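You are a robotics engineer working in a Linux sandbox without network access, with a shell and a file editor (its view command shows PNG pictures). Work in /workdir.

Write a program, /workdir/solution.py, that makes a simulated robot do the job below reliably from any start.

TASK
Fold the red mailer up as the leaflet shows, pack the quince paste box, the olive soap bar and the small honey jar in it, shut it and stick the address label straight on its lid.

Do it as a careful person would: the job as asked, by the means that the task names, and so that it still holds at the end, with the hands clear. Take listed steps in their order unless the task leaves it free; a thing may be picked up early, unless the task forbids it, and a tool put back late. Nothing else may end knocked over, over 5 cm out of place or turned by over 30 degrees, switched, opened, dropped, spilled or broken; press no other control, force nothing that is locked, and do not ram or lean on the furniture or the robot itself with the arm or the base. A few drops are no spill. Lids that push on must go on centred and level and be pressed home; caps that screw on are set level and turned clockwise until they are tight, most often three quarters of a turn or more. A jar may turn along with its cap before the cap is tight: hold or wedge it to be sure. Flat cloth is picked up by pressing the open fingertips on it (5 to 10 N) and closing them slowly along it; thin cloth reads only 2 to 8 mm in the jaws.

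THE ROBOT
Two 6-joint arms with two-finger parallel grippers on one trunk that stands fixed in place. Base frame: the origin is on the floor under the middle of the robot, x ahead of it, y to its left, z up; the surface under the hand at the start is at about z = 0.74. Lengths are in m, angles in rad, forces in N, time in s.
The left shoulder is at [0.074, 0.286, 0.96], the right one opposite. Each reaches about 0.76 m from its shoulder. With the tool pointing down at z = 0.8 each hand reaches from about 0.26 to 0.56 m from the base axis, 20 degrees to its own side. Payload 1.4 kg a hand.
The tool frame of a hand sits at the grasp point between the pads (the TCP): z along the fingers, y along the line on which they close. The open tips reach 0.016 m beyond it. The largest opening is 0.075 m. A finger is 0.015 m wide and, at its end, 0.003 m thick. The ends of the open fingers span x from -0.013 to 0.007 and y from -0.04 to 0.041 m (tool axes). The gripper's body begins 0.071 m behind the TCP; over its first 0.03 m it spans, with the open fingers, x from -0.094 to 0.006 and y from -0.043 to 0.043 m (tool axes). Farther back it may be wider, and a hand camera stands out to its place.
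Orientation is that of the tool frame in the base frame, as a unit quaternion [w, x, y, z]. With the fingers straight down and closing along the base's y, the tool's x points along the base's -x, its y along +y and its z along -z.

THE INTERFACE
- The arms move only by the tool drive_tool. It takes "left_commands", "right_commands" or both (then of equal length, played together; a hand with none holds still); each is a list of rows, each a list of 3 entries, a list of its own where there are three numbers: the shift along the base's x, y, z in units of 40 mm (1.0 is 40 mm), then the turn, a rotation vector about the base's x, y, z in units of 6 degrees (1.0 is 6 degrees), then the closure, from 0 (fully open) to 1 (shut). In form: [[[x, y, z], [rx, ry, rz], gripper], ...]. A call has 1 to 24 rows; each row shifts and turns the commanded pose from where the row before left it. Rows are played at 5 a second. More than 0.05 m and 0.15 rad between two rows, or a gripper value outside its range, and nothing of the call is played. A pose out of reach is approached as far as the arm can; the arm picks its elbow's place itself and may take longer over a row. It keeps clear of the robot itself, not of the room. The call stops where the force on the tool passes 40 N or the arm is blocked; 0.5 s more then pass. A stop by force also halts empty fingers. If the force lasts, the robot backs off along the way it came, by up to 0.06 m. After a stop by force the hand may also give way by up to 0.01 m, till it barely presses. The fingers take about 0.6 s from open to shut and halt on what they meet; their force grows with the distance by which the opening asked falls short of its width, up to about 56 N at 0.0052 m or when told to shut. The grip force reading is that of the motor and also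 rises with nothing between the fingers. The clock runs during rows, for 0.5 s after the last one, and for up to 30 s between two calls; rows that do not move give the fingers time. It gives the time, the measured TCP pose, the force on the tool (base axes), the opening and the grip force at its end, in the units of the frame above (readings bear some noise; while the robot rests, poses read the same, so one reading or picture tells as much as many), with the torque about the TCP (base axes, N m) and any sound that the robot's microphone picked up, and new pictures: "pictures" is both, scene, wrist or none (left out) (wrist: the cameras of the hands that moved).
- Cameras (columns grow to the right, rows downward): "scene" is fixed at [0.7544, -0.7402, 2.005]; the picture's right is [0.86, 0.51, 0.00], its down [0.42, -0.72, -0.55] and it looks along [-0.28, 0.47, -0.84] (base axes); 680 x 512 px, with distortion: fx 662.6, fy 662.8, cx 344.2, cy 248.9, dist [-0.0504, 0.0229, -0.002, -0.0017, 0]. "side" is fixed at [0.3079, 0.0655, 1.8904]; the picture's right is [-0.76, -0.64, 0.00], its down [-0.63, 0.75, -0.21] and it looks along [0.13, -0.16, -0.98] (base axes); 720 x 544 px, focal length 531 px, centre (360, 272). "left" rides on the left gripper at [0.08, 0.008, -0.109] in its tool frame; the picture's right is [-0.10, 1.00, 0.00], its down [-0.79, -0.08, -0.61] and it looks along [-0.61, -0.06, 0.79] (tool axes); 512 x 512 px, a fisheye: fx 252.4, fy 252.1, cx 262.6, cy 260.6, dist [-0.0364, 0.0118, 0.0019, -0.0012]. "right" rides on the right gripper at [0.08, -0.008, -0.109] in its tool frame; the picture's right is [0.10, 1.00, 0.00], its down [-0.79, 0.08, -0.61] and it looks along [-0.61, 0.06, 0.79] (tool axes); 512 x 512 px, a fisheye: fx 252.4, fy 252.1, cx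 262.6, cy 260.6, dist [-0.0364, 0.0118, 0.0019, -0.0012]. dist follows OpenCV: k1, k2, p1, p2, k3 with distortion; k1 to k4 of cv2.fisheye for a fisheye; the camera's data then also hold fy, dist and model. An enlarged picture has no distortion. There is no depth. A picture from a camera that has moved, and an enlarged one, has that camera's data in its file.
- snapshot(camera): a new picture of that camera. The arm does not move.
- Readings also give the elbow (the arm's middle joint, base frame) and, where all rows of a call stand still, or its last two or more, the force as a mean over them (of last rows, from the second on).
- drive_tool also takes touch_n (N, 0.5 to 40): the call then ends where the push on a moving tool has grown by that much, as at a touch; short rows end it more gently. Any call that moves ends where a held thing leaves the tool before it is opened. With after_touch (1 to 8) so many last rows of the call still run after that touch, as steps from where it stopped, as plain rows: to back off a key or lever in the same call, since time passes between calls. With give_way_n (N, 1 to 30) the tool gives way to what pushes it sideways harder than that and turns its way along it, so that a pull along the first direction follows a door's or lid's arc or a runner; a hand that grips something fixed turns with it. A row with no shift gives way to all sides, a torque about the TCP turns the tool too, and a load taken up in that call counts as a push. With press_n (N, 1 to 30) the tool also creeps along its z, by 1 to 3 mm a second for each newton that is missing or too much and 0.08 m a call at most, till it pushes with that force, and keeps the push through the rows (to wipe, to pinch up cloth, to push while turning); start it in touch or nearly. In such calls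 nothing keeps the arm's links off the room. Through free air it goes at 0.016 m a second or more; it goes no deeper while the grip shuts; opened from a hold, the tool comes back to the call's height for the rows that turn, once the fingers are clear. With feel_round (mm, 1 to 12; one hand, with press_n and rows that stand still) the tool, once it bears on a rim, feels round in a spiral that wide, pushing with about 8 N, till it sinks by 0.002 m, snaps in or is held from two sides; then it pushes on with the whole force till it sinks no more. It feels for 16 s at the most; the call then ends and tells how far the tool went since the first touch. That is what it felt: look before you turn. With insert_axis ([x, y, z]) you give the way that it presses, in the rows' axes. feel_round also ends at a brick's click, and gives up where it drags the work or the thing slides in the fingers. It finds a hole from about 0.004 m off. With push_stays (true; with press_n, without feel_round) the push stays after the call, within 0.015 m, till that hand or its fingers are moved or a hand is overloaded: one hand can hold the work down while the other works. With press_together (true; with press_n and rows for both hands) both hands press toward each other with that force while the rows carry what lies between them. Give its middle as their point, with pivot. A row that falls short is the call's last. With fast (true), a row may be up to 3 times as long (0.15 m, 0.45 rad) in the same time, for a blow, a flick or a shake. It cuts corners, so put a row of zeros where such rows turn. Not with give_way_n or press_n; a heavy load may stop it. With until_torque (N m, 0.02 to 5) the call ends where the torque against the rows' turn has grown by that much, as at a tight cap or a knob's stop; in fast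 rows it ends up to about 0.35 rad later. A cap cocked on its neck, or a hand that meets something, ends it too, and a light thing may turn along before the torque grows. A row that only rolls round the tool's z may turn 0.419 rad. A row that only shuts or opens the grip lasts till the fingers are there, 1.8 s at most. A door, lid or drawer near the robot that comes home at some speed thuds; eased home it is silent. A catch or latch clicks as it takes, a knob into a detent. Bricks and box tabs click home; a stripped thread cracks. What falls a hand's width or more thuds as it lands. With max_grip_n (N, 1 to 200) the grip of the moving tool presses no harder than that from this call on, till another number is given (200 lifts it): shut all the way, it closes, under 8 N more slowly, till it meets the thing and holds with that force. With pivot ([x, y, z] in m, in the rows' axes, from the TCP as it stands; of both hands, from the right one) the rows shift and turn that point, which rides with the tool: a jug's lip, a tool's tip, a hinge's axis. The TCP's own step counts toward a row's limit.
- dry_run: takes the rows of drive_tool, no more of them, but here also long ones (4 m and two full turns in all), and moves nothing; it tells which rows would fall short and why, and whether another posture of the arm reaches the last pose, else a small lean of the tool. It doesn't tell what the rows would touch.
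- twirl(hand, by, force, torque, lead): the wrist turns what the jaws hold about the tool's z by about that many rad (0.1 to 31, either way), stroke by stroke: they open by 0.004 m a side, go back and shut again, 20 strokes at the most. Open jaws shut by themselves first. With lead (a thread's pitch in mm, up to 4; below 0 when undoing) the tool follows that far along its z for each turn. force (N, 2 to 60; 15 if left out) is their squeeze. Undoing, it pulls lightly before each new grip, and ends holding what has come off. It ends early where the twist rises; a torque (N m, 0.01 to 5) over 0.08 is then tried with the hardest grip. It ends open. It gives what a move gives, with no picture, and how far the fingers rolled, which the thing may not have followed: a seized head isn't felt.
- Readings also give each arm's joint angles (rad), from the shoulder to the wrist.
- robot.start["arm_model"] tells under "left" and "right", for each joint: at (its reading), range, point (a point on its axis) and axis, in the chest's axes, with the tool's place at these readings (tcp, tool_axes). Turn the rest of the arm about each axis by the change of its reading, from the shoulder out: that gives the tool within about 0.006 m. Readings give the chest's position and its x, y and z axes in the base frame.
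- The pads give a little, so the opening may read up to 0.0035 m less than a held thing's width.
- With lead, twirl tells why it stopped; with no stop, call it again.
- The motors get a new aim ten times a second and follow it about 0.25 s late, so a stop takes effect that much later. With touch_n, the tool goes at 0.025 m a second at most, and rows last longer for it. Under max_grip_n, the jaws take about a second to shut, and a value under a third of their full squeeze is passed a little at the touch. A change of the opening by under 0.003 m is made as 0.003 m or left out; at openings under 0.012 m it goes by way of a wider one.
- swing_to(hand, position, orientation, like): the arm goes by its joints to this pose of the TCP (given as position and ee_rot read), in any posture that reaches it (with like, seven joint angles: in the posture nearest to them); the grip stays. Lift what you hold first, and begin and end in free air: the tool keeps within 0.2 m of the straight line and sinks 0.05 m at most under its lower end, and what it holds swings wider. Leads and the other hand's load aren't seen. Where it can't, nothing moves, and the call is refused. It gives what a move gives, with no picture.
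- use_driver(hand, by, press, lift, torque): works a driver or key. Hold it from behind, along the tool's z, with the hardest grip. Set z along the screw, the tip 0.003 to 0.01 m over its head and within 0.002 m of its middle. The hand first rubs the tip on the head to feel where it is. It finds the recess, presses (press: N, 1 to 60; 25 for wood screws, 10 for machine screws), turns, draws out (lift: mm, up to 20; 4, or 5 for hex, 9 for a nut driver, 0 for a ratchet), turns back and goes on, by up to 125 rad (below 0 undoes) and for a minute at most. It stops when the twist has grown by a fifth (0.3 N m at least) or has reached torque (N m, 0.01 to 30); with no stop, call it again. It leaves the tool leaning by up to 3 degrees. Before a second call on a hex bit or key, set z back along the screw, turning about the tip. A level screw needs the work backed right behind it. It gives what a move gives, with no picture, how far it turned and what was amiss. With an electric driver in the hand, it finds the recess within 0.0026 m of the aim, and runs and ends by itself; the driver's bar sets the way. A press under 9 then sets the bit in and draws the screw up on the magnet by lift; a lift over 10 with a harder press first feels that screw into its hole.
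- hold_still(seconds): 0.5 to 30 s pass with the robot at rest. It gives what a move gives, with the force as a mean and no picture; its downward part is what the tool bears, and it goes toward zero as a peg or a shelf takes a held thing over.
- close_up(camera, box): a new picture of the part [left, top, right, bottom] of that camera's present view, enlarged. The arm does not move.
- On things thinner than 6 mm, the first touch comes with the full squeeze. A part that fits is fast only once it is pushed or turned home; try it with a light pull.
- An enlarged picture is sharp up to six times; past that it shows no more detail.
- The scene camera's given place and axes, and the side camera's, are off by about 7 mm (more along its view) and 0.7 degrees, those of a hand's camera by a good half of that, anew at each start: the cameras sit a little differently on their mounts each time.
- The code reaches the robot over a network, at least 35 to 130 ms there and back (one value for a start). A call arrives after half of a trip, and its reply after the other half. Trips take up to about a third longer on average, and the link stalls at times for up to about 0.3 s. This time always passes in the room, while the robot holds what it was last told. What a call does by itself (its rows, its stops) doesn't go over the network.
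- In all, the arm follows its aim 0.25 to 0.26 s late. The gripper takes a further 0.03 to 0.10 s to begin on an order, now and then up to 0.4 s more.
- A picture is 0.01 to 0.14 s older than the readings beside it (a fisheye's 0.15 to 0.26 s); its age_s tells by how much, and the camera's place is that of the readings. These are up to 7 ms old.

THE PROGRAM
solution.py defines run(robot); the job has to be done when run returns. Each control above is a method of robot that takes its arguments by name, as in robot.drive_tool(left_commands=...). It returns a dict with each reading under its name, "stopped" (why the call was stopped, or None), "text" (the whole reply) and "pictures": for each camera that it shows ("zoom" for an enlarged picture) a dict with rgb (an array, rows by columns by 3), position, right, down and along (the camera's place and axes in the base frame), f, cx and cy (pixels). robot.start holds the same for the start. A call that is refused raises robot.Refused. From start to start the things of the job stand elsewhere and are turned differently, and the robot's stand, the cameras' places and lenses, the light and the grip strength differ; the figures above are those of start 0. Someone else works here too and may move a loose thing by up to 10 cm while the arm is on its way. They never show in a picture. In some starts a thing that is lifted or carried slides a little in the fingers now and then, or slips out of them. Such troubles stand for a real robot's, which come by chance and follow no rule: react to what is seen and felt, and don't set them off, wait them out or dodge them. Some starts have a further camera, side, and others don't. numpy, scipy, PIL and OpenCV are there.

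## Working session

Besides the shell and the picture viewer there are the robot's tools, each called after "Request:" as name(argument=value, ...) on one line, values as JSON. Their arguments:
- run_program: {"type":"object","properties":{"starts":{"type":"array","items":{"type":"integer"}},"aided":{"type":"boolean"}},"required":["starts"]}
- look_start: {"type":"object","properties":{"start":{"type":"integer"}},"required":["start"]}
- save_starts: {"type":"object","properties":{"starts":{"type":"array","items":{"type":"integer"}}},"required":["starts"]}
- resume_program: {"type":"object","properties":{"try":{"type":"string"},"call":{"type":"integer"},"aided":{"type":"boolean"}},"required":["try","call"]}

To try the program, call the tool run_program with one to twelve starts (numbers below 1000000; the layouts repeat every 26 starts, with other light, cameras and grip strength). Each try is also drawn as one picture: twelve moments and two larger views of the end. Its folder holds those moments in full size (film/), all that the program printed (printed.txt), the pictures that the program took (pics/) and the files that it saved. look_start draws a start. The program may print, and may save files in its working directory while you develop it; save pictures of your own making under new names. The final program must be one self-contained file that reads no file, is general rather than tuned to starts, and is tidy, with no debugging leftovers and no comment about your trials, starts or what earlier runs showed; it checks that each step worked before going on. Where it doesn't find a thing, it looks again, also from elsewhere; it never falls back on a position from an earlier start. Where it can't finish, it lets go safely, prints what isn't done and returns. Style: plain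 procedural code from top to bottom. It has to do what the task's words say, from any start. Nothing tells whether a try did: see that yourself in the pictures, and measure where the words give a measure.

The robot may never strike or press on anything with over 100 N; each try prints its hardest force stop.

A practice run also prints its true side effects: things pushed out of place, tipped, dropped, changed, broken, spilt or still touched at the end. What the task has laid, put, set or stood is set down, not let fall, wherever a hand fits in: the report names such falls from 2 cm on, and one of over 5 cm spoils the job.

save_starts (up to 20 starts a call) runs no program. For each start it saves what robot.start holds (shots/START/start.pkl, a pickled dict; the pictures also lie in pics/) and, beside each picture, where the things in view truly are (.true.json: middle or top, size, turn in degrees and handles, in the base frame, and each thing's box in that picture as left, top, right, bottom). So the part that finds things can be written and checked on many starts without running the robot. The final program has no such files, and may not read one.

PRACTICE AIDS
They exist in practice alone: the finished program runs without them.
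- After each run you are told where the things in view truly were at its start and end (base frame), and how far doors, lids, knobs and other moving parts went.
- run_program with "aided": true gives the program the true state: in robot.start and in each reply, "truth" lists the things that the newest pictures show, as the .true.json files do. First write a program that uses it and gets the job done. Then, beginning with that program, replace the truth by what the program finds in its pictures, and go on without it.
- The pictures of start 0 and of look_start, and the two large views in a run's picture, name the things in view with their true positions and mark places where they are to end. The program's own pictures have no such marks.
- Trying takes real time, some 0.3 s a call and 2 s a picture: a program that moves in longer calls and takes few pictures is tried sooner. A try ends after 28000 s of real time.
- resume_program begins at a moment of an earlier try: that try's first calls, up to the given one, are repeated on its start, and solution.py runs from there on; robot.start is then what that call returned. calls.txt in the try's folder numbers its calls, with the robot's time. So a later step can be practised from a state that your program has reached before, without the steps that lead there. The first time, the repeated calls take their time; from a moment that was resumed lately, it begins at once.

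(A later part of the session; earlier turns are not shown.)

Request:
run_program(starts=[27,26,28,30,35,36,37,38,39,40,41,42], aided=true)

```text
start 27: the program ran to its end; ended at 1446 s after 892 calls; force stops 0; side effects: none; picture: runs/113_start27/film.png
truly, at the start (base frame, m): red mailer middle [0.394, 0.096, 0.741], turned -92.0 degrees; quince paste box middle [0.406, 0.411, 0.749], turned -14.0 degrees; red mailer inside top [0.398, 0.096, 0.743], turned -92.0 degrees; olive soap bar middle [0.543, 0.502, 0.749], turned -22.0 degrees; small honey jar middle [0.51, -0.222, 0.759], turned 172.0 degrees; address label middle [0.674, -0.245, 0.815], turned -92.0 degrees; red mailer right front ear middle [0.299, -0.024, 0.741], turned to -0.0 degrees (shut 90.0, open 0.0); red mailer left front ear middle [0.306, 0.221, 0.741], turned to -0.0 degrees (shut 90.0, open 0.0); red mailer left wall top middle [0.399, 0.261, 0.741], turned to 0.0 degrees (shut 90.0, open 0.0); red mailer left inner wall middle [0.4, 0.295, 0.741], turned to 0.0 degrees (shut 90.0, open 0.0); red mailer left outer wall middle [0.398, 0.226, 0.741], turned to 0.0 degrees (shut 90.0, open 0.0); red mailer front wall middle [0.302, 0.098, 0.741], turned to 0.0 degrees (shut 90.0, open 0.0); red mailer right outer wall middle [0.391, -0.034, 0.741], turned to 0.0 degrees (shut 90.0, open 0.0); red mailer right wall top middle [0.39, -0.069, 0.741], turned to 0.0 degrees (shut 90.0, open 0.0); red mailer right inner wall middle [0.389, -0.103, 0.741], turned to 0.0 degrees (shut 90.0, open 0.0); red mailer left back ear middle [0.49, 0.215, 0.741], turned to 0.0 degrees (shut 90.0, open 0.0)
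truly, at the end (base frame, m): red mailer middle [0.42, 0.014, 0.741], turned -89.0 degrees; quince paste box middle [0.421, 0.058, 0.752], turned 0.0 degrees; olive soap bar middle [0.403, -0.011, 0.752], turned -89.0 degrees; small honey jar middle [0.453, -0.028, 0.762], turned 169.0 degrees; address label middle [0.428, 0.012, 0.804], turned -88.0 degrees; red mailer left wall top middle [0.418, 0.109, 0.804], turned to 94.2 degrees (shut 90.0, open 0.0); red mailer left front ear middle [0.384, 0.108, 0.772], turned to 89.7 degrees (shut 90.0, open 0.0); red mailer left outer wall middle [0.418, 0.112, 0.773], turned to 89.6 degrees (shut 90.0, open 0.0); red mailer left lid wing middle [0.419, 0.101, 0.779], turned to 89.0 degrees (shut 90.0, open 0.0); red mailer left inner wall middle [0.418, 0.105, 0.773], turned to 85.2 degrees (shut 90.0, open 0.0); red mailer right wall top middle [0.422, -0.081, 0.804], turned to 92.9 degrees (shut 90.0, open 0.0); red mailer left back ear middle [0.452, 0.11, 0.771], turned to 89.6 degrees (shut 90.0, open 0.0); red mailer right front ear middle [0.388, -0.082, 0.772], turned to 89.5 degrees (shut 90.0, open 0.0); red mailer right outer wall middle [0.422, -0.085, 0.773], turned to 89.6 degrees (shut 90.0, open 0.0); red mailer right inner wall middle [0.422, -0.077, 0.773], turned to 86.4 degrees (shut 90.0, open 0.0); red mailer right lid wing middle [0.423, -0.073, 0.779], turned to 89.0 degrees (shut 90.0, open 0.0)
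truly, parts that move: red mailer right front ear turns from 90 (shut) to 0 (open) degrees: -0 at the start, -78.9 to 161.9 on the way, 89.5 at the end; red mailer left front ear turns from 90 (shut) to 0 (open) degrees: -0 at the start, -78.9 to 166.8 on the way, 89.7 at the end; red mailer left wall top turns from 90 (shut) to 0 (open) degrees: 0 at the start, -1.3 to 99.1 on the way, 94.2 at the end; red mailer left inner wall turns from 90 (shut) to 0 (open) degrees: 0 at the start, 0 to 109.3 on the way, 85.2 at the end; red mailer left outer wall turns from 90 (shut) to 0 (open) degrees: 0 at the start, -0.2 to 90.4 on the way, 89.6 at the end; red mailer front wall turns from 90 (shut) to 0 (open) degrees: 0 at the start, 0 to 161.4 on the way, 89.4 at the end; red mailer right outer wall turns from 90 (shut) to 0 (open) degrees: 0 at the start, 0 to 90.4 on the way, 89.6 at the end; red mailer right wall top turns from 90 (shut) to 0 (open) degrees: 0 at the start, -0.6 to 99.4 on the way, 92.9 at the end
done label

start 26: the program ran to its end; ended at 1520 s after 949 calls; force stops 0; side effects: none; picture: runs/113_start26/film.png
truly, at the start (base frame, m): red mailer middle [0.453, -0.154, 0.741], turned 24.0 degrees; quince paste box middle [0.344, 0.191, 0.749], turned 38.0 degrees; red mailer inside top [0.452, -0.15, 0.743], turned 24.0 degrees; olive soap bar middle [0.383, 0.371, 0.749], turned -172.0 degrees; small honey jar middle [0.367, -0.42, 0.759], turned -92.0 degrees; address label middle [0.514, -0.346, 0.815], turned -90.0 degrees; red mailer left wall top middle [0.302, -0.22, 0.741], turned to 0.0 degrees (shut 90.0, open 0.0); red mailer left inner wall middle [0.271, -0.233, 0.741], turned to -0.0 degrees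 (shut 90.0, open 0.0); red mailer left outer wall middle [0.334, -0.206, 0.741], turned to -0.0 degrees (shut 90.0, open 0.0); red mailer left front ear middle [0.378, -0.287, 0.741], turned to -0.0 degrees (shut 90.0, open 0.0); red mailer tuck flap middle [0.344, 0.096, 0.741], turned to -0.0 degrees (shut 90.0, open 0.0); red mailer left back ear middle [0.304, -0.119, 0.741], turned to 0.0 degrees (shut 90.0, open 0.0); red mailer left lid wing middle [0.278, -0.028, 0.741], turned to 0.0 degrees (shut 90.0, open 0.0); red mailer lid middle [0.379, 0.015, 0.741], turned to -0.0 degrees (shut 90.0, open 0.0); red mailer front wall middle [0.49, -0.239, 0.741], turned to 0.0 degrees (shut 90.0, open 0.0); red mailer back wall middle [0.416, -0.068, 0.741], turned to -0.0 degrees (shut 90.0, open 0.0)
truly, at the end (base frame, m): red mailer middle [0.426, 0.016, 0.741], turned -89.0 degrees; quince paste box middle [0.431, 0.06, 0.752], turned 1.0 degrees; olive soap bar middle [0.41, -0.011, 0.752], turned 90.0 degrees; small honey jar middle [0.463, -0.025, 0.762], turned -66.0 degrees; address label middle [0.432, 0.013, 0.805], turned -89.0 degrees; red mailer left wall top middle [0.424, 0.111, 0.804], turned to 94.2 degrees (shut 90.0, open 0.0); red mailer left front ear middle [0.39, 0.111, 0.772], turned to 89.6 degrees (shut 90.0, open 0.0); red mailer left outer wall middle [0.424, 0.115, 0.773], turned to 89.6 degrees (shut 90.0, open 0.0); red mailer left lid wing middle [0.425, 0.103, 0.779], turned to 89.0 degrees (shut 90.0, open 0.0); red mailer left inner wall middle [0.425, 0.107, 0.773], turned to 85.2 degrees (shut 90.0, open 0.0); red mailer right wall top middle [0.427, -0.079, 0.804], turned to 92.9 degrees (shut 90.0, open 0.0); red mailer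 left back ear middle [0.458, 0.112, 0.771], turned to 89.6 degrees (shut 90.0, open 0.0); red mailer right front ear middle [0.392, -0.079, 0.772], turned to 89.5 degrees (shut 90.0, open 0.0); label feeder middle [0.555, -0.346, 0.777], turned -90.0 degrees; red mailer right outer wall middle [0.427, -0.083, 0.773], turned to 89.6 degrees (shut 90.0, open 0.0); red mailer right inner wall middle [0.427, -0.075, 0.773], turned to 86.5 degrees (shut 90.0, open 0.0)
truly, parts that move: red mailer left wall top turns from 90 (shut) to 0 (open) degrees: 0 at the start, -1.3 to 99.3 on the way, 94.2 at the end; red mailer left inner wall turns from 90 (shut) to 0 (open) degrees: -0 at the start, -0 to 109.7 on the way, 85.2 at the end; red mailer left outer wall turns from 90 (shut) to 0 (open) degrees: -0 at the start, -0.1 to 90.4 on the way, 89.6 at the end; red mailer left front ear turns from 90 (shut) to 0 (open) degrees: -0 at the start, -78.2 to 164.3 on the way, 89.6 at the end; red mailer tuck flap turns from 90 (shut) to 0 (open) degrees: -0 at the start, -0 to 115.2 on the way, 88.1 at the end; red mailer left back ear turns from 90 (shut) to 0 (open) degrees: 0 at the start, -78.1 to 149.6 on the way, 89.6 at the end; red mailer left lid wing turns from 90 (shut) to 0 (open) degrees: 0 at the start, -1.6 to 131.1 on the way, 89 at the end; red mailer lid turns from 90 (shut) to 0 (open) degrees: -0 at the start, -20.9 to 91.5 on the way, 91.5 at the end
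done label

start 28: the program ran to its end; ended at 1684 s after 1000 calls; force stops 1, the hardest at 40 N; side effects: none; picture: runs/113_start28/film.png
truly, at the start (base frame, m): red mailer middle [0.468, -0.072, 0.741], turned 74.0 degrees; quince paste box middle [0.353, 0.354, 0.749], turned -93.0 degrees; red mailer inside top [0.464, -0.07, 0.743], turned 74.0 degrees; olive soap bar middle [0.607, 0.265, 0.749], turned -76.0 degrees; small honey jar middle [0.28, -0.373, 0.759], turned -166.0 degrees; address label middle [0.626, -0.261, 0.815], turned -108.0 degrees; red mailer right lid wing middle [0.321, 0.087, 0.741], turned to 0.0 degrees (shut 90.0, open 0.0); red mailer right back ear middle [0.415, 0.072, 0.741], turned to 0.0 degrees (shut 90.0, open 0.0); red mailer left lid wing middle [0.259, -0.125, 0.741], turned to 0.0 degrees (shut 90.0, open 0.0); red mailer left back ear middle [0.345, -0.163, 0.741], turned to 0.0 degrees (shut 90.0, open 0.0); red mailer lid middle [0.291, -0.019, 0.741], turned to -0.0 degrees (shut 90.0, open 0.0); red mailer tuck flap middle [0.207, 0.006, 0.741], turned to -0.0 degrees (shut 90.0, open 0.0); red mailer back wall middle [0.379, -0.045, 0.741], turned to -0.0 degrees (shut 90.0, open 0.0); red mailer left outer wall middle [0.431, -0.196, 0.741], turned to 0.0 degrees (shut 90.0, open 0.0); red mailer left wall top middle [0.421, -0.23, 0.741], turned to 0.0 degrees (shut 90.0, open 0.0); red mailer right outer wall middle [0.505, 0.053, 0.741], turned to 0.0 degrees (shut 90.0, open 0.0)
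truly, at the end (base frame, m): red mailer middle [0.436, 0.017, 0.741], turned -89.0 degrees; quince paste box middle [0.438, 0.061, 0.752], turned -177.0 degrees; olive soap bar middle [0.417, -0.006, 0.752], turned -89.0 degrees; small honey jar middle [0.47, -0.025, 0.762], turned -86.0 degrees; address label middle [0.441, 0.015, 0.804], turned -89.0 degrees; red mailer left wall top middle [0.434, 0.112, 0.804], turned to 94.4 degrees (shut 90.0, open 0.0); red mailer left front ear middle [0.4, 0.111, 0.772], turned to 89.7 degrees (shut 90.0, open 0.0); red mailer left outer wall middle [0.434, 0.115, 0.773], turned to 89.6 degrees (shut 90.0, open 0.0); red mailer left lid wing middle [0.435, 0.104, 0.779], turned to 89.0 degrees (shut 90.0, open 0.0); red mailer left inner wall middle [0.434, 0.108, 0.773], turned to 84.9 degrees (shut 90.0, open 0.0); red mailer left back ear middle [0.468, 0.112, 0.771], turned to 89.6 degrees (shut 90.0, open 0.0); red mailer right wall top middle [0.437, -0.079, 0.804], turned to 93.9 degrees (shut 90.0, open 0.0); red mailer right front ear middle [0.403, -0.079, 0.772], turned to 89.7 degrees (shut 90.0, open 0.0); red mailer right outer wall middle [0.437, -0.082, 0.773], turned to 89.6 degrees (shut 90.0, open 0.0); red mailer right inner wall middle [0.437, -0.075, 0.773], turned to 85.4 degrees (shut 90.0, open 0.0); red mailer right lid wing middle [0.438, -0.071, 0.779], turned to 89.0 degrees (shut 90.0, open 0.0)
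truly, parts that move: red mailer right lid wing turns from 90 (shut) to 0 (open) degrees: 0 at the start, -0.1 to 131.4 on the way, 89 at the end; red mailer right back ear turns from 90 (shut) to 0 (open) degrees: 0 at the start, -77.1 to 154.7 on the way, 89.6 at the end; red mailer left lid wing turns from 90 (shut) to 0 (open) degrees: 0 at the start, -1.3 to 130 on the way, 89 at the end; red mailer left back ear turns from 90 (shut) to 0 (open) degrees: 0 at the start, -77.1 to 147.5 on the way, 89.6 at the end; red mailer lid turns from 90 (shut) to 0 (open) degrees: -0 at the start, -21.3 to 91.5 on the way, 91.5 at the end; red mailer tuck flap turns from 90 (shut) to 0 (open) degrees: -0 at the start, -0 to 114.5 on the way, 88.1 at the end; red mailer back wall turns from 90 (shut) to 0 (open) degrees: -0 at the start, -0.2 to 160.7 on the way, 90.7 at the end; red mailer left outer wall turns from 90 (shut) to 0 (open) degrees: 0 at the start, 0 to 90.4 on the way, 89.6 at the end
done label

start 30: the program ran to its end; ended at 1566 s after 906 calls; force stops 0; side effects: none; picture: runs/113_start30/film.png
truly, at the start (base frame, m): red mailer middle [0.485, -0.035, 0.741], turned -39.0 degrees; quince paste box middle [0.537, 0.337, 0.749], turned 136.0 degrees; red mailer inside top [0.487, -0.031, 0.743], turned -39.0 degrees; olive soap bar middle [0.407, 0.228, 0.749], turned -79.0 degrees; small honey jar middle [0.456, -0.478, 0.759], turned -63.0 degrees; address label middle [0.647, -0.505, 0.815], turned -54.0 degrees; red mailer left inner wall middle [0.331, 0.092, 0.741], turned to 0.0 degrees (shut 90.0, open 0.0); red mailer left wall top middle [0.357, 0.07, 0.741], turned to 0.0 degrees (shut 90.0, open 0.0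); red mailer left front ear middle [0.332, -0.028, 0.741], turned to -0.0 degrees (shut 90.0, open 0.0); red mailer left outer wall middle [0.384, 0.048, 0.741], turned to 0.0 degrees (shut 90.0, open 0.0); red mailer left back ear middle [0.448, 0.114, 0.741], turned to 0.0 degrees (shut 90.0, open 0.0); red mailer front wall middle [0.426, -0.106, 0.741], turned to 0.0 degrees (shut 90.0, open 0.0); red mailer right front ear middle [0.521, -0.183, 0.741], turned to -0.0 degrees (shut 90.0, open 0.0); red mailer back wall middle [0.544, 0.037, 0.741], turned to -0.0 degrees (shut 90.0, open 0.0); red mailer left lid wing middle [0.517, 0.179, 0.741], turned to 0.0 degrees (shut 90.0, open 0.0); red mailer right outer wall middle [0.585, -0.117, 0.741], turned to 0.0 degrees (shut 90.0, open 0.0)
truly, at the end (base frame, m): red mailer middle [0.427, 0.015, 0.741], turned -55.0 degrees; quince paste box middle [0.403, 0.052, 0.752], turned -143.0 degrees; red mailer inside top [0.431, 0.018, 0.743], turned -55.0 degrees; olive soap bar middle [0.427, -0.015, 0.752], turned -54.0 degrees; small honey jar middle [0.478, 0.003, 0.762], turned -3.0 degrees; address label middle [0.427, 0.013, 0.804], turned -55.0 degrees; red mailer left wall top middle [0.372, 0.093, 0.804], turned to 94.1 degrees (shut 90.0, open 0.0); red mailer left back ear middle [0.4, 0.113, 0.771], turned to 89.6 degrees (shut 90.0, open 0.0); red mailer left outer wall middle [0.37, 0.096, 0.773], turned to 89.6 degrees (shut 90.0, open 0.0); red mailer left lid wing middle [0.378, 0.087, 0.779], turned to 89.0 degrees (shut 90.0, open 0.0); red mailer left inner wall middle [0.375, 0.09, 0.773], turned to 85.2 degrees (shut 90.0, open 0.0); red mailer left front ear middle [0.344, 0.073, 0.772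], turned to 89.5 degrees (shut 90.0, open 0.0); red mailer right front ear middle [0.454, -0.082, 0.772], turned to 89.5 degrees (shut 90.0, open 0.0); red mailer right wall top middle [0.482, -0.062, 0.804], turned to 90.6 degrees (shut 90.0, open 0.0); red mailer right outer wall middle [0.484, -0.065, 0.773], turned to 89.6 degrees (shut 90.0, open 0.0); red mailer right lid wing middle [0.478, -0.056, 0.779], turned to 89.0 degrees (shut 90.0, open 0.0)
truly, parts that move: red mailer left inner wall turns from 90 (shut) to 0 (open) degrees: 0 at the start, 0 to 110.1 on the way, 85.2 at the end; red mailer left wall top turns from 90 (shut) to 0 (open) degrees: 0 at the start, -1.3 to 99.4 on the way, 94.1 at the end; red mailer left front ear turns from 90 (shut) to 0 (open) degrees: -0 at the start, -78.6 to 164.3 on the way, 89.5 at the end; red mailer left outer wall turns from 90 (shut) to 0 (open) degrees: 0 at the start, -0.7 to 90.4 on the way, 89.6 at the end; red mailer left back ear turns from 90 (shut) to 0 (open) degrees: 0 at the start, -77.5 to 149.1 on the way, 89.6 at the end; red mailer front wall turns from 90 (shut) to 0 (open) degrees: 0 at the start, 0 to 161.2 on the way, 89.4 at the end; red mailer right front ear turns from 90 (shut) to 0 (open) degrees: -0 at the start, -78.4 to 161.7 on the way, 89.5 at the end; red mailer back wall turns from 90 (shut) to 0 (open) degrees: -0 at the start, -0.2 to 160.8 on the way, 90.7 at the end
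done label

start 35: the program ran to its end; ended at 1580 s after 940 calls; force stops 0; side effects: none; picture: runs/113_start35/film.png
truly, at the start (base frame, m): red mailer middle [0.554, -0.001, 0.741], turned 65.0 degrees; quince paste box middle [0.501, 0.35, 0.749], turned 169.0 degrees; red mailer inside top [0.55, 0.0, 0.743], turned 65.0 degrees; olive soap bar middle [0.68, 0.29, 0.749], turned 136.0 degrees; small honey jar middle [0.423, -0.263, 0.759], turned 22.0 degrees; address label middle [0.667, -0.373, 0.815], turned -55.0 degrees; red mailer tuck flap middle [0.308, 0.116, 0.741], turned to -0.0 degrees (shut 90.0, open 0.0); red mailer lid middle [0.387, 0.078, 0.741], turned to -0.0 degrees (shut 90.0, open 0.0); red mailer left lid wing middle [0.339, -0.021, 0.741], turned to 0.0 degrees (shut 90.0, open 0.0); red mailer right lid wing middle [0.434, 0.178, 0.741], turned to 0.0 degrees (shut 90.0, open 0.0); red mailer back wall middle [0.469, 0.039, 0.741], turned to -0.0 degrees (shut 90.0, open 0.0); red mailer left back ear middle [0.418, -0.072, 0.741], turned to 0.0 degrees (shut 90.0, open 0.0); red mailer right back ear middle [0.523, 0.149, 0.741], turned to 0.0 degrees (shut 90.0, open 0.0); red mailer left outer wall middle [0.498, -0.119, 0.741], turned to 0.0 degrees (shut 90.0, open 0.0); red mailer right outer wall middle [0.609, 0.116, 0.741], turned to 0.0 degrees (shut 90.0, open 0.0); red mailer left wall top middle [0.483, -0.15, 0.741], turned to 0.0 degrees (shut 90.0, open 0.0)
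truly, at the end (base frame, m): red mailer middle [0.431, 0.013, 0.741], turned -59.0 degrees; quince paste box middle [0.408, 0.053, 0.752], turned -149.0 degrees; red mailer inside top [0.434, 0.015, 0.743], turned -59.0 degrees; olive soap bar middle [0.429, -0.019, 0.752], turned 119.0 degrees; small honey jar middle [0.48, -0.005, 0.762], turned 50.0 degrees; address label middle [0.437, 0.011, 0.805], turned -58.0 degrees; red mailer left wall top middle [0.382, 0.094, 0.804], turned to 94.0 degrees (shut 90.0, open 0.0); red mailer left back ear middle [0.411, 0.112, 0.771], turned to 89.6 degrees (shut 90.0, open 0.0); red mailer left outer wall middle [0.38, 0.097, 0.773], turned to 89.6 degrees (shut 90.0, open 0.0); red mailer left lid wing middle [0.387, 0.088, 0.779], turned to 89.0 degrees (shut 90.0, open 0.0); red mailer left inner wall middle [0.384, 0.091, 0.773], turned to 85.3 degrees (shut 90.0, open 0.0); red mailer left front ear middle [0.353, 0.077, 0.772], turned to 89.7 degrees (shut 90.0, open 0.0); red mailer right front ear middle [0.45, -0.086, 0.772], turned to 89.5 degrees (shut 90.0, open 0.0); red mailer right wall top middle [0.48, -0.069, 0.805], turned to 87.9 degrees (shut 90.0, open 0.0); red mailer right outer wall middle [0.482, -0.072, 0.773], turned to 89.6 degrees (shut 90.0, open 0.0); red mailer right lid wing middle [0.476, -0.062, 0.779], turned to 89.1 degrees (shut 90.0, open 0.0)
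truly, parts that move: red mailer tuck flap turns from 90 (shut) to 0 (open) degrees: -0 at the start, -0 to 120.1 on the way, 88.2 at the end; red mailer lid turns from 90 (shut) to 0 (open) degrees: -0 at the start, -20.4 to 91.4 on the way, 91.4 at the end; red mailer left lid wing turns from 90 (shut) to 0 (open) degrees: 0 at the start, -1.1 to 129.6 on the way, 89 at the end; red mailer right lid wing turns from 90 (shut) to 0 (open) degrees: 0 at the start, -1 to 129.4 on the way, 89.1 at the end; red mailer back wall turns from 90 (shut) to 0 (open) degrees: -0 at the start, -0.2 to 161.2 on the way, 90.8 at the end; red mailer left back ear turns from 90 (shut) to 0 (open) degrees: 0 at the start, -78.6 to 148.6 on the way, 89.6 at the end; red mailer right back ear turns from 90 (shut) to 0 (open) degrees: 0 at the start, -78.6 to 149.9 on the way, 89.6 at the end; red mailer left outer wall turns from 90 (shut) to 0 (open) degrees: 0 at the start, -0.6 to 90.4 on the way, 89.6 at the end
done label

start 36: the program ran to its end; ended at 1557 s after 953 calls; force stops 0; side effects: none; picture: runs/113_start36/film.png
truly, at the start (base frame, m): red mailer middle [0.536, -0.037, 0.741], turned 135.0 degrees; quince paste box middle [0.523, 0.334, 0.749], turned 30.0 degrees; red mailer inside top [0.534, -0.04, 0.743], turned 135.0 degrees; olive soap bar middle [0.349, 0.268, 0.749], turned 70.0 degrees; small honey jar middle [0.338, -0.325, 0.759], turned -6.0 degrees; address label middle [0.462, -0.442, 0.815], turned -67.0 degrees; red mailer right lid wing middle [0.327, -0.09, 0.741], turned to 0.0 degrees (shut 90.0, open 0.0); red mailer tuck flap middle [0.344, -0.23, 0.741], turned to -0.0 degrees (shut 90.0, open 0.0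); red mailer lid middle [0.406, -0.168, 0.741], turned to -0.0 degrees (shut 90.0, open 0.0); red mailer right inner wall middle [0.396, 0.103, 0.741], turned to 0.0 degrees (shut 90.0, open 0.0); red mailer right back ear middle [0.385, -0.016, 0.741], turned to 0.0 degrees (shut 90.0, open 0.0); red mailer right wall top middle [0.42, 0.079, 0.741], turned to 0.0 degrees (shut 90.0, open 0.0); red mailer back wall middle [0.471, -0.103, 0.741], turned to -0.0 degrees (shut 90.0, open 0.0); red mailer right outer wall middle [0.445, 0.055, 0.741], turned to 0.0 degrees (shut 90.0, open 0.0); red mailer left lid wing middle [0.483, -0.247, 0.741], turned to 0.0 degrees (shut 90.0, open 0.0); red mailer right front ear middle [0.515, 0.114, 0.741], turned to -0.0 degrees (shut 90.0, open 0.0)
truly, at the end (base frame, m): red mailer middle [0.423, 0.013, 0.741], turned -58.0 degrees; quince paste box middle [0.4, 0.051, 0.752], turned 33.0 degrees; olive soap bar middle [0.42, -0.019, 0.752], turned 122.0 degrees; small honey jar middle [0.475, -0.002, 0.762], turned 0.0 degrees; address label middle [0.429, 0.011, 0.805], turned -57.0 degrees; red mailer left wall top middle [0.372, 0.093, 0.804], turned to 94.1 degrees (shut 90.0, open 0.0); red mailer left back ear middle [0.4, 0.111, 0.771], turned to 89.6 degrees (shut 90.0, open 0.0); red mailer left outer wall middle [0.37, 0.096, 0.773], turned to 89.6 degrees (shut 90.0, open 0.0); red mailer left lid wing middle [0.377, 0.087, 0.779], turned to 89.0 degrees (shut 90.0, open 0.0); red mailer left inner wall middle [0.374, 0.09, 0.773], turned to 85.2 degrees (shut 90.0, open 0.0); label feeder middle [0.499, -0.426, 0.777], turned -67.0 degrees; red mailer left front ear middle [0.343, 0.075, 0.772], turned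 to 89.6 degrees (shut 90.0, open 0.0); red mailer right front ear middle [0.445, -0.086, 0.772], turned to 89.5 degrees (shut 90.0, open 0.0); red mailer right wall top middle [0.474, -0.068, 0.804], turned to 91.5 degrees (shut 90.0, open 0.0); red mailer right outer wall middle [0.475, -0.07, 0.773], turned to 89.6 degrees (shut 90.0, open 0.0); red mailer right lid wing middle [0.47, -0.061, 0.779], turned to 89.0 degrees (shut 90.0, open 0.0)
truly, parts that move: red mailer right lid wing turns from 90 (shut) to 0 (open) degrees: 0 at the start, -0.1 to 130.8 on the way, 89 at the end; red mailer tuck flap turns from 90 (shut) to 0 (open) degrees: -0 at the start, -0 to 113.1 on the way, 88.1 at the end; red mailer lid turns from 90 (shut) to 0 (open) degrees: -0 at the start, -19.9 to 91.5 on the way, 91.5 at the end; red mailer right inner wall turns from 90 (shut) to 0 (open) degrees: 0 at the start, 0 to 109.7 on the way, 87.9 at the end; red mailer right back ear turns from 90 (shut) to 0 (open) degrees: 0 at the start, -77.1 to 150.8 on the way, 89.6 at the end; red mailer right wall top turns from 90 (shut) to 0 (open) degrees: 0 at the start, -1.3 to 99.6 on the way, 91.5 at the end; red mailer back wall turns from 90 (shut) to 0 (open) degrees: -0 at the start, -0.1 to 160.7 on the way, 90.7 at the end; red mailer right outer wall turns from 90 (shut) to 0 (open) degrees: 0 at the start, -0.1 to 90.4 on the way, 89.6 at the end
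done label

start 37: the program ran to its end; ended at 1824 s after 1127 calls; force stops 0; side effects: none; picture: runs/113_start37/film.png
truly, at the start (base frame, m): red mailer middle [0.368, -0.014, 0.741], turned 132.0 degrees; quince paste box middle [0.593, 0.25, 0.749], turned -162.0 degrees; red mailer inside top [0.365, -0.017, 0.743], turned 132.0 degrees; olive soap bar middle [0.313, 0.327, 0.749], turned 32.0 degrees; small honey jar middle [0.545, -0.261, 0.759], turned -147.0 degrees; address label middle [0.344, -0.366, 0.815], turned -111.0 degrees; red mailer right outer wall middle [0.281, 0.082, 0.741], turned to 0.0 degrees (shut 90.0, open 0.0); red mailer right front ear middle [0.354, 0.138, 0.741], turned to -0.0 degrees (shut 90.0, open 0.0); red mailer right wall top middle [0.258, 0.108, 0.741], turned to 0.0 degrees (shut 90.0, open 0.0); red mailer right inner wall middle [0.235, 0.134, 0.741], turned to 0.0 degrees (shut 90.0, open 0.0); red mailer right back ear middle [0.218, 0.015, 0.741], turned to 0.0 degrees (shut 90.0, open 0.0); red mailer front wall middle [0.437, 0.048, 0.741], turned to 0.0 degrees (shut 90.0, open 0.0); red mailer back wall middle [0.299, -0.077, 0.741], turned to -0.0 degrees (shut 90.0, open 0.0); red mailer left lid wing middle [0.304, -0.22, 0.741], turned to 0.0 degrees (shut 90.0, open 0.0); red mailer lid middle [0.231, -0.138, 0.741], turned to -0.0 degrees (shut 90.0, open 0.0); red mailer left back ear middle [0.382, -0.167, 0.741], turned to 0.0 degrees (shut 90.0, open 0.0)
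truly, at the end (base frame, m): red mailer middle [0.437, 0.016, 0.741], turned -89.0 degrees; quince paste box middle [0.437, 0.059, 0.752], turned -179.0 degrees; red mailer inside top [0.441, 0.016, 0.743], turned -89.0 degrees; olive soap bar middle [0.419, -0.012, 0.752], turned -89.0 degrees; address label middle [0.443, 0.013, 0.805], turned -88.0 degrees; label feeder middle [0.382, -0.381, 0.777], turned -111.0 degrees; red mailer left wall top middle [0.435, 0.111, 0.804], turned to 94.2 degrees (shut 90.0, open 0.0); red mailer left front ear middle [0.4, 0.11, 0.772], turned to 89.7 degrees (shut 90.0, open 0.0); red mailer left outer wall middle [0.435, 0.114, 0.773], turned to 89.6 degrees (shut 90.0, open 0.0); red mailer left lid wing middle [0.436, 0.103, 0.779], turned to 89.0 degrees (shut 90.0, open 0.0); red mailer left inner wall middle [0.435, 0.107, 0.773], turned to 85.2 degrees (shut 90.0, open 0.0); red mailer right wall top middle [0.439, -0.079, 0.805], turned to 89.1 degrees (shut 90.0, open 0.0); red mailer left back ear middle [0.468, 0.112, 0.771], turned to 89.6 degrees (shut 90.0, open 0.0); red mailer right front ear middle [0.405, -0.08, 0.772], turned to 89.5 degrees (shut 90.0, open 0.0); red mailer right outer wall middle [0.439, -0.083, 0.773], turned to 89.6 degrees (shut 90.0, open 0.0); red mailer right inner wall middle [0.439, -0.076, 0.774], turned to 90.2 degrees (shut 90.0, open 0.0)
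truly, parts that move: red mailer right outer wall turns from 90 (shut) to 0 (open) degrees: 0 at the start, -0.3 to 90.4 on the way, 89.6 at the end; red mailer right front ear turns from 90 (shut) to 0 (open) degrees: -0 at the start, -76.1 to 162.9 on the way, 89.5 at the end; red mailer right wall top turns from 90 (shut) to 0 (open) degrees: 0 at the start, -0.5 to 99.3 on the way, 89.1 at the end; red mailer right inner wall turns from 90 (shut) to 0 (open) degrees: 0 at the start, 0 to 111.1 on the way, 90.2 at the end; red mailer right back ear turns from 90 (shut) to 0 (open) degrees: 0 at the start, -78.9 to 149 on the way, 89.5 at the end; red mailer front wall turns from 90 (shut) to 0 (open) degrees: 0 at the start, 0 to 160.4 on the way, 89.4 at the end; red mailer back wall turns from 90 (shut) to 0 (open) degrees: -0 at the start, -0.1 to 161.4 on the way, 90.7 at the end; red mailer left lid wing turns from 90 (shut) to 0 (open) degrees: 0 at the start, -2.1 to 130.2 on the way, 89 at the end
done label

start 38: the program ran to its end; ended at 1693 s after 1004 calls; force stops 0; side effects: none; picture: runs/113_start38/film.png
truly, at the start (base frame, m): red mailer middle [0.482, -0.04, 0.741], turned 130.0 degrees; quince paste box middle [0.461, 0.26, 0.749], turned 135.0 degrees; red mailer inside top [0.479, -0.042, 0.743], turned 130.0 degrees; olive soap bar middle [0.297, 0.283, 0.749], turned 57.0 degrees; small honey jar middle [0.417, -0.441, 0.759], turned -49.0 degrees; address label middle [0.523, -0.316, 0.815], turned -128.0 degrees; red mailer right inner wall middle [0.353, 0.112, 0.741], turned to 0.0 degrees (shut 90.0, open 0.0); red mailer right wall top middle [0.375, 0.086, 0.741], turned to 0.0 degrees (shut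 90.0, open 0.0); red mailer right outer wall middle [0.398, 0.059, 0.741], turned to 0.0 degrees (shut 90.0, open 0.0); red mailer right back ear middle [0.333, -0.006, 0.741], turned to 0.0 degrees (shut 90.0, open 0.0); red mailer right front ear middle [0.473, 0.113, 0.741], turned to -0.0 degrees (shut 90.0, open 0.0); red mailer lid middle [0.341, -0.159, 0.741], turned to -0.0 degrees (shut 90.0, open 0.0); red mailer right lid wing middle [0.269, -0.075, 0.741], turned to 0.0 degrees (shut 90.0, open 0.0); red mailer tuck flap middle [0.274, -0.216, 0.741], turned to -0.0 degrees (shut 90.0, open 0.0); red mailer back wall middle [0.411, -0.1, 0.741], turned to -0.0 degrees (shut 90.0, open 0.0); red mailer left lid wing middle [0.412, -0.244, 0.741], turned to 0.0 degrees (shut 90.0, open 0.0)
truly, at the end (base frame, m): red mailer middle [0.438, 0.018, 0.741], turned -87.0 degrees; quince paste box middle [0.44, 0.063, 0.752], turned -176.0 degrees; red mailer inside top [0.442, 0.018, 0.743], turned -87.0 degrees; olive soap bar middle [0.42, -0.011, 0.752], turned -88.0 degrees; small honey jar middle [0.471, -0.021, 0.762], turned -17.0 degrees; address label middle [0.446, 0.013, 0.804], turned -88.0 degrees; red mailer left wall top middle [0.434, 0.113, 0.804], turned to 90.8 degrees (shut 90.0, open 0.0); red mailer left front ear middle [0.4, 0.111, 0.772], turned to 89.7 degrees (shut 90.0, open 0.0); red mailer left outer wall middle [0.434, 0.116, 0.773], turned to 89.6 degrees (shut 90.0, open 0.0); red mailer left inner wall middle [0.434, 0.109, 0.773], turned to 88.6 degrees (shut 90.0, open 0.0); red mailer left lid wing middle [0.435, 0.105, 0.779], turned to 89.0 degrees (shut 90.0, open 0.0); label feeder middle [0.555, -0.341, 0.777],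 turned -128.0 degrees; red mailer left back ear middle [0.468, 0.114, 0.771], turned to 89.6 degrees (shut 90.0, open 0.0); red mailer right wall top middle [0.443, -0.077, 0.804], turned to 91.8 degrees (shut 90.0, open 0.0); red mailer right front ear middle [0.408, -0.079, 0.772], turned to 89.6 degrees (shut 90.0, open 0.0); red mailer right outer wall middle [0.443, -0.081, 0.773], turned to 89.6 degrees (shut 90.0, open 0.0)
truly, parts that move: red mailer right inner wall turns from 90 (shut) to 0 (open) degrees: 0 at the start, 0 to 110.2 on the way, 87.6 at the end; red mailer right wall top turns from 90 (shut) to 0 (open) degrees: 0 at the start, 0 to 99.4 on the way, 91.8 at the end; red mailer right outer wall turns from 90 (shut) to 0 (open) degrees: 0 at the start, -0.1 to 90.4 on the way, 89.6 at the end; red mailer right back ear turns from 90 (shut) to 0 (open) degrees: 0 at the start, -77.1 to 147.6 on the way, 89.6 at the end; red mailer right front ear turns from 90 (shut) to 0 (open) degrees: -0 at the start, -77.5 to 164 on the way, 89.6 at the end; red mailer lid turns from 90 (shut) to 0 (open) degrees: -0 at the start, -20.6 to 91.5 on the way, 91.5 at the end; red mailer right lid wing turns from 90 (shut) to 0 (open) degrees: 0 at the start, -0.2 to 131.2 on the way, 89 at the end; red mailer tuck flap turns from 90 (shut) to 0 (open) degrees: -0 at the start, -0 to 112.5 on the way, 88.1 at the end
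done label

start 39: the program ran to its end; ended at 1560 s after 955 calls; force stops 0; side effects: none; picture: runs/113_start39/film.png
truly, at the start (base frame, m): red mailer middle [0.396, 0.207, 0.741], turned -169.0 degrees; quince paste box middle [0.275, 0.379, 0.749], turned 42.0 degrees; red mailer inside top [0.397, 0.203, 0.743], turned -169.0 degrees; olive soap bar middle [0.437, 0.433, 0.749], turned -71.0 degrees; small honey jar middle [0.336, -0.226, 0.759], turned 153.0 degrees; address label middle [0.469, -0.307, 0.815], turned -66.0 degrees; red mailer front wall middle [0.379, 0.298, 0.741], turned to 0.0 degrees (shut 90.0, open 0.0); red mailer right lid wing middle [0.323, 0.004, 0.741], turned to 0.0 degrees (shut 90.0, open 0.0); red mailer right front ear middle [0.259, 0.274, 0.741], turned to -0.0 degrees (shut 90.0, open 0.0); red mailer right outer wall middle [0.269, 0.182, 0.741], turned to 0.0 degrees (shut 90.0, open 0.0); red mailer right back ear middle [0.293, 0.094, 0.741], turned to 0.0 degrees (shut 90.0, open 0.0); red mailer right wall top middle [0.234, 0.176, 0.741], turned to 0.0 degrees (shut 90.0, open 0.0); red mailer left front ear middle [0.499, 0.32, 0.741], turned to -0.0 degrees (shut 90.0, open 0.0); red mailer lid middle [0.431, 0.026, 0.741], turned to -0.0 degrees (shut 90.0, open 0.0); red mailer tuck flap middle [0.448, -0.06, 0.741], turned to -0.0 degrees (shut 90.0, open 0.0); red mailer right inner wall middle [0.201, 0.169, 0.741], turned to 0.0 degrees (shut 90.0, open 0.0)
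truly, at the end (base frame, m): red mailer middle [0.43, 0.013, 0.741], turned -55.0 degrees; quince paste box middle [0.408, 0.051, 0.752], turned 35.0 degrees; small honey jar middle [0.484, -0.002, 0.762], turned 52.0 degrees; address label middle [0.437, 0.012, 0.805], turned -55.0 degrees; label feeder middle [0.506, -0.29, 0.777], turned -66.0 degrees; red mailer left wall top middle [0.376, 0.091, 0.804], turned to 94.0 degrees (shut 90.0, open 0.0); red mailer left back ear middle [0.404, 0.11, 0.771], turned to 89.6 degrees (shut 90.0, open 0.0); red mailer left outer wall middle [0.374, 0.094, 0.773], turned to 89.6 degrees (shut 90.0, open 0.0); red mailer left lid wing middle [0.381, 0.085, 0.779], turned to 89.0 degrees (shut 90.0, open 0.0); red mailer left inner wall middle [0.379, 0.088, 0.773], turned to 85.3 degrees (shut 90.0, open 0.0); red mailer left front ear middle [0.348, 0.072, 0.772], turned to 89.7 degrees (shut 90.0, open 0.0); red mailer right front ear middle [0.456, -0.085, 0.772], turned to 89.5 degrees (shut 90.0, open 0.0); red mailer right wall top middle [0.484, -0.065, 0.804], turned to 91.5 degrees (shut 90.0, open 0.0); red mailer right outer wall middle [0.486, -0.068, 0.773], turned to 89.6 degrees (shut 90.0, open 0.0); red mailer right lid wing middle [0.48, -0.059, 0.779], turned to 89.0 degrees (shut 90.0, open 0.0); red mailer right inner wall middle [0.482, -0.062, 0.773], turned to 87.9 degrees (shut 90.0, open 0.0)
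truly, parts that move: red mailer front wall turns from 90 (shut) to 0 (open) degrees: 0 at the start, 0 to 161 on the way, 89.4 at the end; red mailer right lid wing turns from 90 (shut) to 0 (open) degrees: 0 at the start, 0 to 132 on the way, 89 at the end; red mailer right front ear turns from 90 (shut) to 0 (open) degrees: -0 at the start, -78 to 162.6 on the way, 89.5 at the end; red mailer right outer wall turns from 90 (shut) to 0 (open) degrees: 0 at the start, -0.1 to 90.4 on the way, 89.6 at the end; red mailer right back ear turns from 90 (shut) to 0 (open) degrees: 0 at the start, -77.6 to 151 on the way, 89.5 at the end; red mailer right wall top turns from 90 (shut) to 0 (open) degrees: 0 at the start, -0.5 to 99.5 on the way, 91.5 at the end; red mailer left front ear turns from 90 (shut) to 0 (open) degrees: -0 at the start, -78 to 168.1 on the way, 89.7 at the end; red mailer lid turns from 90 (shut) to 0 (open) degrees: -0 at the start, -20.4 to 91.5 on the way, 91.5 at the end
done label

start 40: the program ran to its end; ended at 1555 s after 916 calls; force stops 0; side effects: none; picture: runs/113_start40/film.png
truly, at the start (base frame, m): red mailer middle [0.464, -0.036, 0.741], turned -51.0 degrees; quince paste box middle [0.427, 0.401, 0.749], turned 155.0 degrees; red mailer inside top [0.467, -0.033, 0.743], turned -51.0 degrees; olive soap bar middle [0.647, 0.26, 0.749], turned 31.0 degrees; small honey jar middle [0.362, -0.438, 0.759], turned -132.0 degrees; address label middle [0.49, -0.37, 0.815], turned -88.0 degrees; red mailer left inner wall middle [0.337, 0.118, 0.741], turned to 0.0 degrees (shut 90.0, open 0.0); red mailer left wall top middle [0.359, 0.092, 0.741], turned to 0.0 degrees (shut 90.0, open 0.0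); red mailer front wall middle [0.392, -0.095, 0.741], turned to 0.0 degrees (shut 90.0, open 0.0); red mailer left outer wall middle [0.381, 0.065, 0.741], turned to 0.0 degrees (shut 90.0, open 0.0); red mailer right front ear middle [0.471, -0.189, 0.741], turned to -0.0 degrees (shut 90.0, open 0.0); red mailer left front ear middle [0.315, 0.001, 0.741], turned to -0.0 degrees (shut 90.0, open 0.0); red mailer left back ear middle [0.457, 0.117, 0.741], turned to 0.0 degrees (shut 90.0, open 0.0); red mailer right outer wall middle [0.546, -0.136, 0.741], turned to 0.0 degrees (shut 90.0, open 0.0); red mailer right wall top middle [0.568, -0.163, 0.741], turned to 0.0 degrees (shut 90.0, open 0.0); label feeder middle [0.53, -0.369, 0.777], turned -88.0 degrees
truly, at the end (base frame, m): red mailer middle [0.435, 0.023, 0.741], turned -87.0 degrees; quince paste box middle [0.435, 0.067, 0.752], turned -176.0 degrees; red mailer inside top [0.439, 0.023, 0.743], turned -87.0 degrees; olive soap bar middle [0.419, 0.0, 0.752], turned -86.0 degrees; small honey jar middle [0.473, -0.015, 0.762], turned -104.0 degrees; address label middle [0.44, 0.022, 0.805], turned -87.0 degrees; red mailer left wall top middle [0.43, 0.118, 0.804], turned to 94.1 degrees (shut 90.0, open 0.0); red mailer left front ear middle [0.395, 0.116, 0.772], turned to 89.6 degrees (shut 90.0, open 0.0); red mailer left outer wall middle [0.429, 0.121, 0.773], turned to 89.6 degrees (shut 90.0, open 0.0); label feeder middle [0.53, -0.369, 0.777], turned -88.0 degrees; red mailer left lid wing middle [0.431, 0.11, 0.779], turned to 89.0 degrees (shut 90.0, open 0.0); red mailer left inner wall middle [0.43, 0.114, 0.773], turned to 85.2 degrees (shut 90.0, open 0.0); red mailer left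 back ear middle [0.463, 0.12, 0.771], turned to 89.6 degrees (shut 90.0, open 0.0); red mailer right wall top middle [0.441, -0.072, 0.804], turned to 94.2 degrees (shut 90.0, open 0.0); red mailer right front ear middle [0.407, -0.074, 0.772], turned to 89.5 degrees (shut 90.0, open 0.0); red mailer right outer wall middle [0.441, -0.075, 0.773], turned to 89.6 degrees (shut 90.0, open 0.0)
truly, parts that move: red mailer left inner wall turns from 90 (shut) to 0 (open) degrees: 0 at the start, 0 to 110.2 on the way, 85.2 at the end; red mailer left wall top turns from 90 (shut) to 0 (open) degrees: 0 at the start, -0.5 to 99.2 on the way, 94.1 at the end; red mailer front wall turns from 90 (shut) to 0 (open) degrees: 0 at the start, 0 to 161.2 on the way, 89.4 at the end; red mailer left outer wall turns from 90 (shut) to 0 (open) degrees: 0 at the start, -0.1 to 90.4 on the way, 89.6 at the end; red mailer right front ear turns from 90 (shut) to 0 (open) degrees: -0 at the start, -78.5 to 160.7 on the way, 89.5 at the end; red mailer left front ear turns from 90 (shut) to 0 (open) degrees: -0 at the start, -78.6 to 164.9 on the way, 89.6 at the end; red mailer left back ear turns from 90 (shut) to 0 (open) degrees: 0 at the start, -78.9 to 151.4 on the way, 89.6 at the end; red mailer right outer wall turns from 90 (shut) to 0 (open) degrees: 0 at the start, -0.1 to 90.6 on the way, 89.6 at the end
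done label

start 41: the program ran to its end; ended at 1593 s after 972 calls; force stops 1, the hardest at 40 N; side effects: none; picture: runs/113_start41/film.png
truly, at the start (base frame, m): red mailer middle [0.404, 0.01, 0.741], turned 118.0 degrees; quince paste box middle [0.309, 0.451, 0.749], turned -111.0 degrees; red mailer inside top [0.4, 0.008, 0.743], turned 118.0 degrees; olive soap bar middle [0.422, 0.314, 0.749], turned 2.0 degrees; small honey jar middle [0.341, -0.347, 0.759], turned 15.0 degrees; address label middle [0.441, -0.369, 0.815], turned -98.0 degrees; red mailer left lid wing middle [0.291, -0.174, 0.741], turned to 0.0 degrees (shut 90.0, open 0.0); red mailer left back ear middle [0.379, -0.141, 0.741], turned to 0.0 degrees (shut 90.0, open 0.0); red mailer lid middle [0.24, -0.076, 0.741], turned to -0.0 degrees (shut 90.0, open 0.0); red mailer back wall middle [0.321, -0.034, 0.741], turned to -0.0 degrees (shut 90.0, open 0.0); red mailer right outer wall middle [0.343, 0.125, 0.741], turned to 0.0 degrees (shut 90.0, open 0.0); red mailer right wall top middle [0.327, 0.156, 0.741], turned to 0.0 degrees (shut 90.0, open 0.0); red mailer right back ear middle [0.266, 0.075, 0.741], turned to 0.0 degrees (shut 90.0, open 0.0); red mailer right inner wall middle [0.311, 0.186, 0.741], turned to 0.0 degrees (shut 90.0, open 0.0); red mailer tuck flap middle [0.163, -0.117, 0.741], turned to -0.0 degrees (shut 90.0, open 0.0); red mailer left outer wall middle [0.464, -0.106, 0.741], turned to 0.0 degrees (shut 90.0, open 0.0)
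truly, at the end (base frame, m): red mailer middle [0.43, 0.017, 0.741], turned -89.0 degrees; quince paste box middle [0.426, 0.061, 0.752], turned -180.0 degrees; red mailer inside top [0.434, 0.017, 0.743], turned -89.0 degrees; olive soap bar middle [0.411, -0.007, 0.752], turned -89.0 degrees; address label middle [0.438, 0.017, 0.804], turned -89.0 degrees; label feeder middle [0.481, -0.374, 0.777], turned -98.0 degrees; red mailer left wall top middle [0.429, 0.112, 0.804], turned to 94.1 degrees (shut 90.0, open 0.0); red mailer left front ear middle [0.394, 0.111, 0.772], turned to 89.5 degrees (shut 90.0, open 0.0); red mailer left outer wall middle [0.429, 0.115, 0.773], turned to 89.6 degrees (shut 90.0, open 0.0); red mailer left lid wing middle [0.43, 0.104, 0.779], turned to 89.0 degrees (shut 90.0, open 0.0); red mailer left inner wall middle [0.429, 0.108, 0.773], turned to 85.2 degrees (shut 90.0, open 0.0); red mailer right wall top middle [0.432, -0.079, 0.804], turned to 93.6 degrees (shut 90.0, open 0.0); red mailer left back ear middle [0.462, 0.112, 0.771], turned to 89.6 degrees (shut 90.0, open 0.0); red mailer right outer wall middle [0.432, -0.082, 0.773], turned to 89.6 degrees (shut 90.0, open 0.0); red mailer right inner wall middle [0.431, -0.075, 0.773], turned to 85.7 degrees (shut 90.0, open 0.0); red mailer right lid wing middle [0.432, -0.071, 0.779], turned to 89.0 degrees (shut 90.0, open 0.0)
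truly, parts that move: red mailer left lid wing turns from 90 (shut) to 0 (open) degrees: 0 at the start, -0.3 to 131.2 on the way, 89 at the end; red mailer left back ear turns from 90 (shut) to 0 (open) degrees: 0 at the start, -78.9 to 150.8 on the way, 89.6 at the end; red mailer lid turns from 90 (shut) to 0 (open) degrees: -0 at the start, -21.2 to 91.5 on the way, 91.5 at the end; red mailer back wall turns from 90 (shut) to 0 (open) degrees: -0 at the start, -0.2 to 161.5 on the way, 90.7 at the end; red mailer right outer wall turns from 90 (shut) to 0 (open) degrees: 0 at the start, -0.1 to 90.5 on the way, 89.6 at the end; red mailer right wall top turns from 90 (shut) to 0 (open) degrees: 0 at the start, 0 to 99.6 on the way, 93.6 at the end; red mailer right back ear turns from 90 (shut) to 0 (open) degrees: 0 at the start, -78.9 to 152 on the way, 89.6 at the end; red mailer right inner wall turns from 90 (shut) to 0 (open) degrees: 0 at the start, 0 to 109.5 on the way, 85.7 at the end
done label

start 42: the program ran to its end; ended at 1584 s after 978 calls; force stops 0; side effects: none; picture: runs/113_start42/film.png
truly, at the start (base frame, m): red mailer middle [0.391, -0.014, 0.741], turned 126.0 degrees; quince paste box middle [0.28, 0.32, 0.749], turned 17.0 degrees; red mailer inside top [0.388, -0.017, 0.743], turned 126.0 degrees; olive soap bar middle [0.461, 0.299, 0.749], turned 142.0 degrees; small honey jar middle [0.593, -0.346, 0.759], turned -55.0 degrees; address label middle [0.352, -0.498, 0.815], turned -105.0 degrees; label feeder middle [0.391, -0.508, 0.777], turned -105.0 degrees; red mailer right wall top middle [0.295, 0.12, 0.741], turned to 0.0 degrees (shut 90.0, open 0.0); red mailer right inner wall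 middle [0.275, 0.148, 0.741], turned to 0.0 degrees (shut 90.0, open 0.0); red mailer right outer wall middle [0.315, 0.092, 0.741], turned to 0.0 degrees (shut 90.0, open 0.0); red mailer right back ear middle [0.245, 0.032, 0.741], turned to 0.0 degrees (shut 90.0, open 0.0); red mailer right front ear middle [0.394, 0.139, 0.741], turned to -0.0 degrees (shut 90.0, open 0.0); red mailer right lid wing middle [0.176, -0.032, 0.741], turned to 0.0 degrees (shut 90.0, open 0.0); red mailer back wall middle [0.315, -0.068, 0.741], turned to -0.0 degrees (shut 90.0, open 0.0); red mailer front wall middle [0.466, 0.04, 0.741], turned to 0.0 degrees (shut 90.0, open 0.0); red mailer lid middle [0.241, -0.121, 0.741], turned to -0.0 degrees (shut 90.0, open 0.0)
truly, at the end (base frame, m): red mailer middle [0.44, 0.016, 0.741], turned -53.0 degrees; quince paste box middle [0.415, 0.051, 0.752], turned 36.0 degrees; olive soap bar middle [0.44, -0.017, 0.752], turned 128.0 degrees; small honey jar middle [0.491, 0.002, 0.762], turned -13.0 degrees; address label middle [0.44, 0.013, 0.804], turned -51.0 degrees; red mailer left wall top middle [0.383, 0.092, 0.804], turned to 94.1 degrees (shut 90.0, open 0.0); red mailer left back ear middle [0.41, 0.112, 0.771], turned to 89.6 degrees (shut 90.0, open 0.0); red mailer left outer wall middle [0.381, 0.094, 0.773], turned to 89.6 degrees (shut 90.0, open 0.0); label feeder middle [0.391, -0.508, 0.777], turned -105.0 degrees; red mailer left lid wing middle [0.388, 0.086, 0.779], turned to 89.0 degrees (shut 90.0, open 0.0); red mailer left inner wall middle [0.385, 0.089, 0.773], turned to 85.3 degrees (shut 90.0, open 0.0); red mailer left front ear middle [0.355, 0.071, 0.772], turned to 89.7 degrees (shut 90.0,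 open 0.0); red mailer right wall top middle [0.497, -0.06, 0.804], turned to 94.2 degrees (shut 90.0, open 0.0); red mailer lid middle [0.441, 0.016, 0.802], turned to 91.4 degrees (shut 90.0, open 0.0); red mailer front wall middle [0.391, -0.022, 0.773], turned to 89.4 degrees (shut 90.0, open 0.0); red mailer back wall middle [0.489, 0.053, 0.773], turned to 90.8 degrees (shut 90.0, open 0.0)
truly, parts that move: red mailer right wall top turns from 90 (shut) to 0 (open) degrees: 0 at the start, -0.7 to 99.1 on the way, 94.2 at the end; red mailer right inner wall turns from 90 (shut) to 0 (open) degrees: 0 at the start, 0 to 99 on the way, 85.2 at the end; red mailer right outer wall turns from 90 (shut) to 0 (open) degrees: 0 at the start, -0.1 to 90.4 on the way, 89.6 at the end; red mailer right back ear turns from 90 (shut) to 0 (open) degrees: 0 at the start, -77.7 to 150 on the way, 89.6 at the end; red mailer right front ear turns from 90 (shut) to 0 (open) degrees: -0 at the start, -76.8 to 164.6 on the way, 89.6 at the end; red mailer right lid wing turns from 90 (shut) to 0 (open) degrees: 0 at the start, 0 to 131.1 on the way, 89 at the end; red mailer back wall turns from 90 (shut) to 0 (open) degrees: -0 at the start, -0.2 to 160.9 on the way, 90.8 at the end; red mailer front wall turns from 90 (shut) to 0 (open) degrees: 0 at the start, 0 to 160.6 on the way, 89.4 at the end
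done label
```

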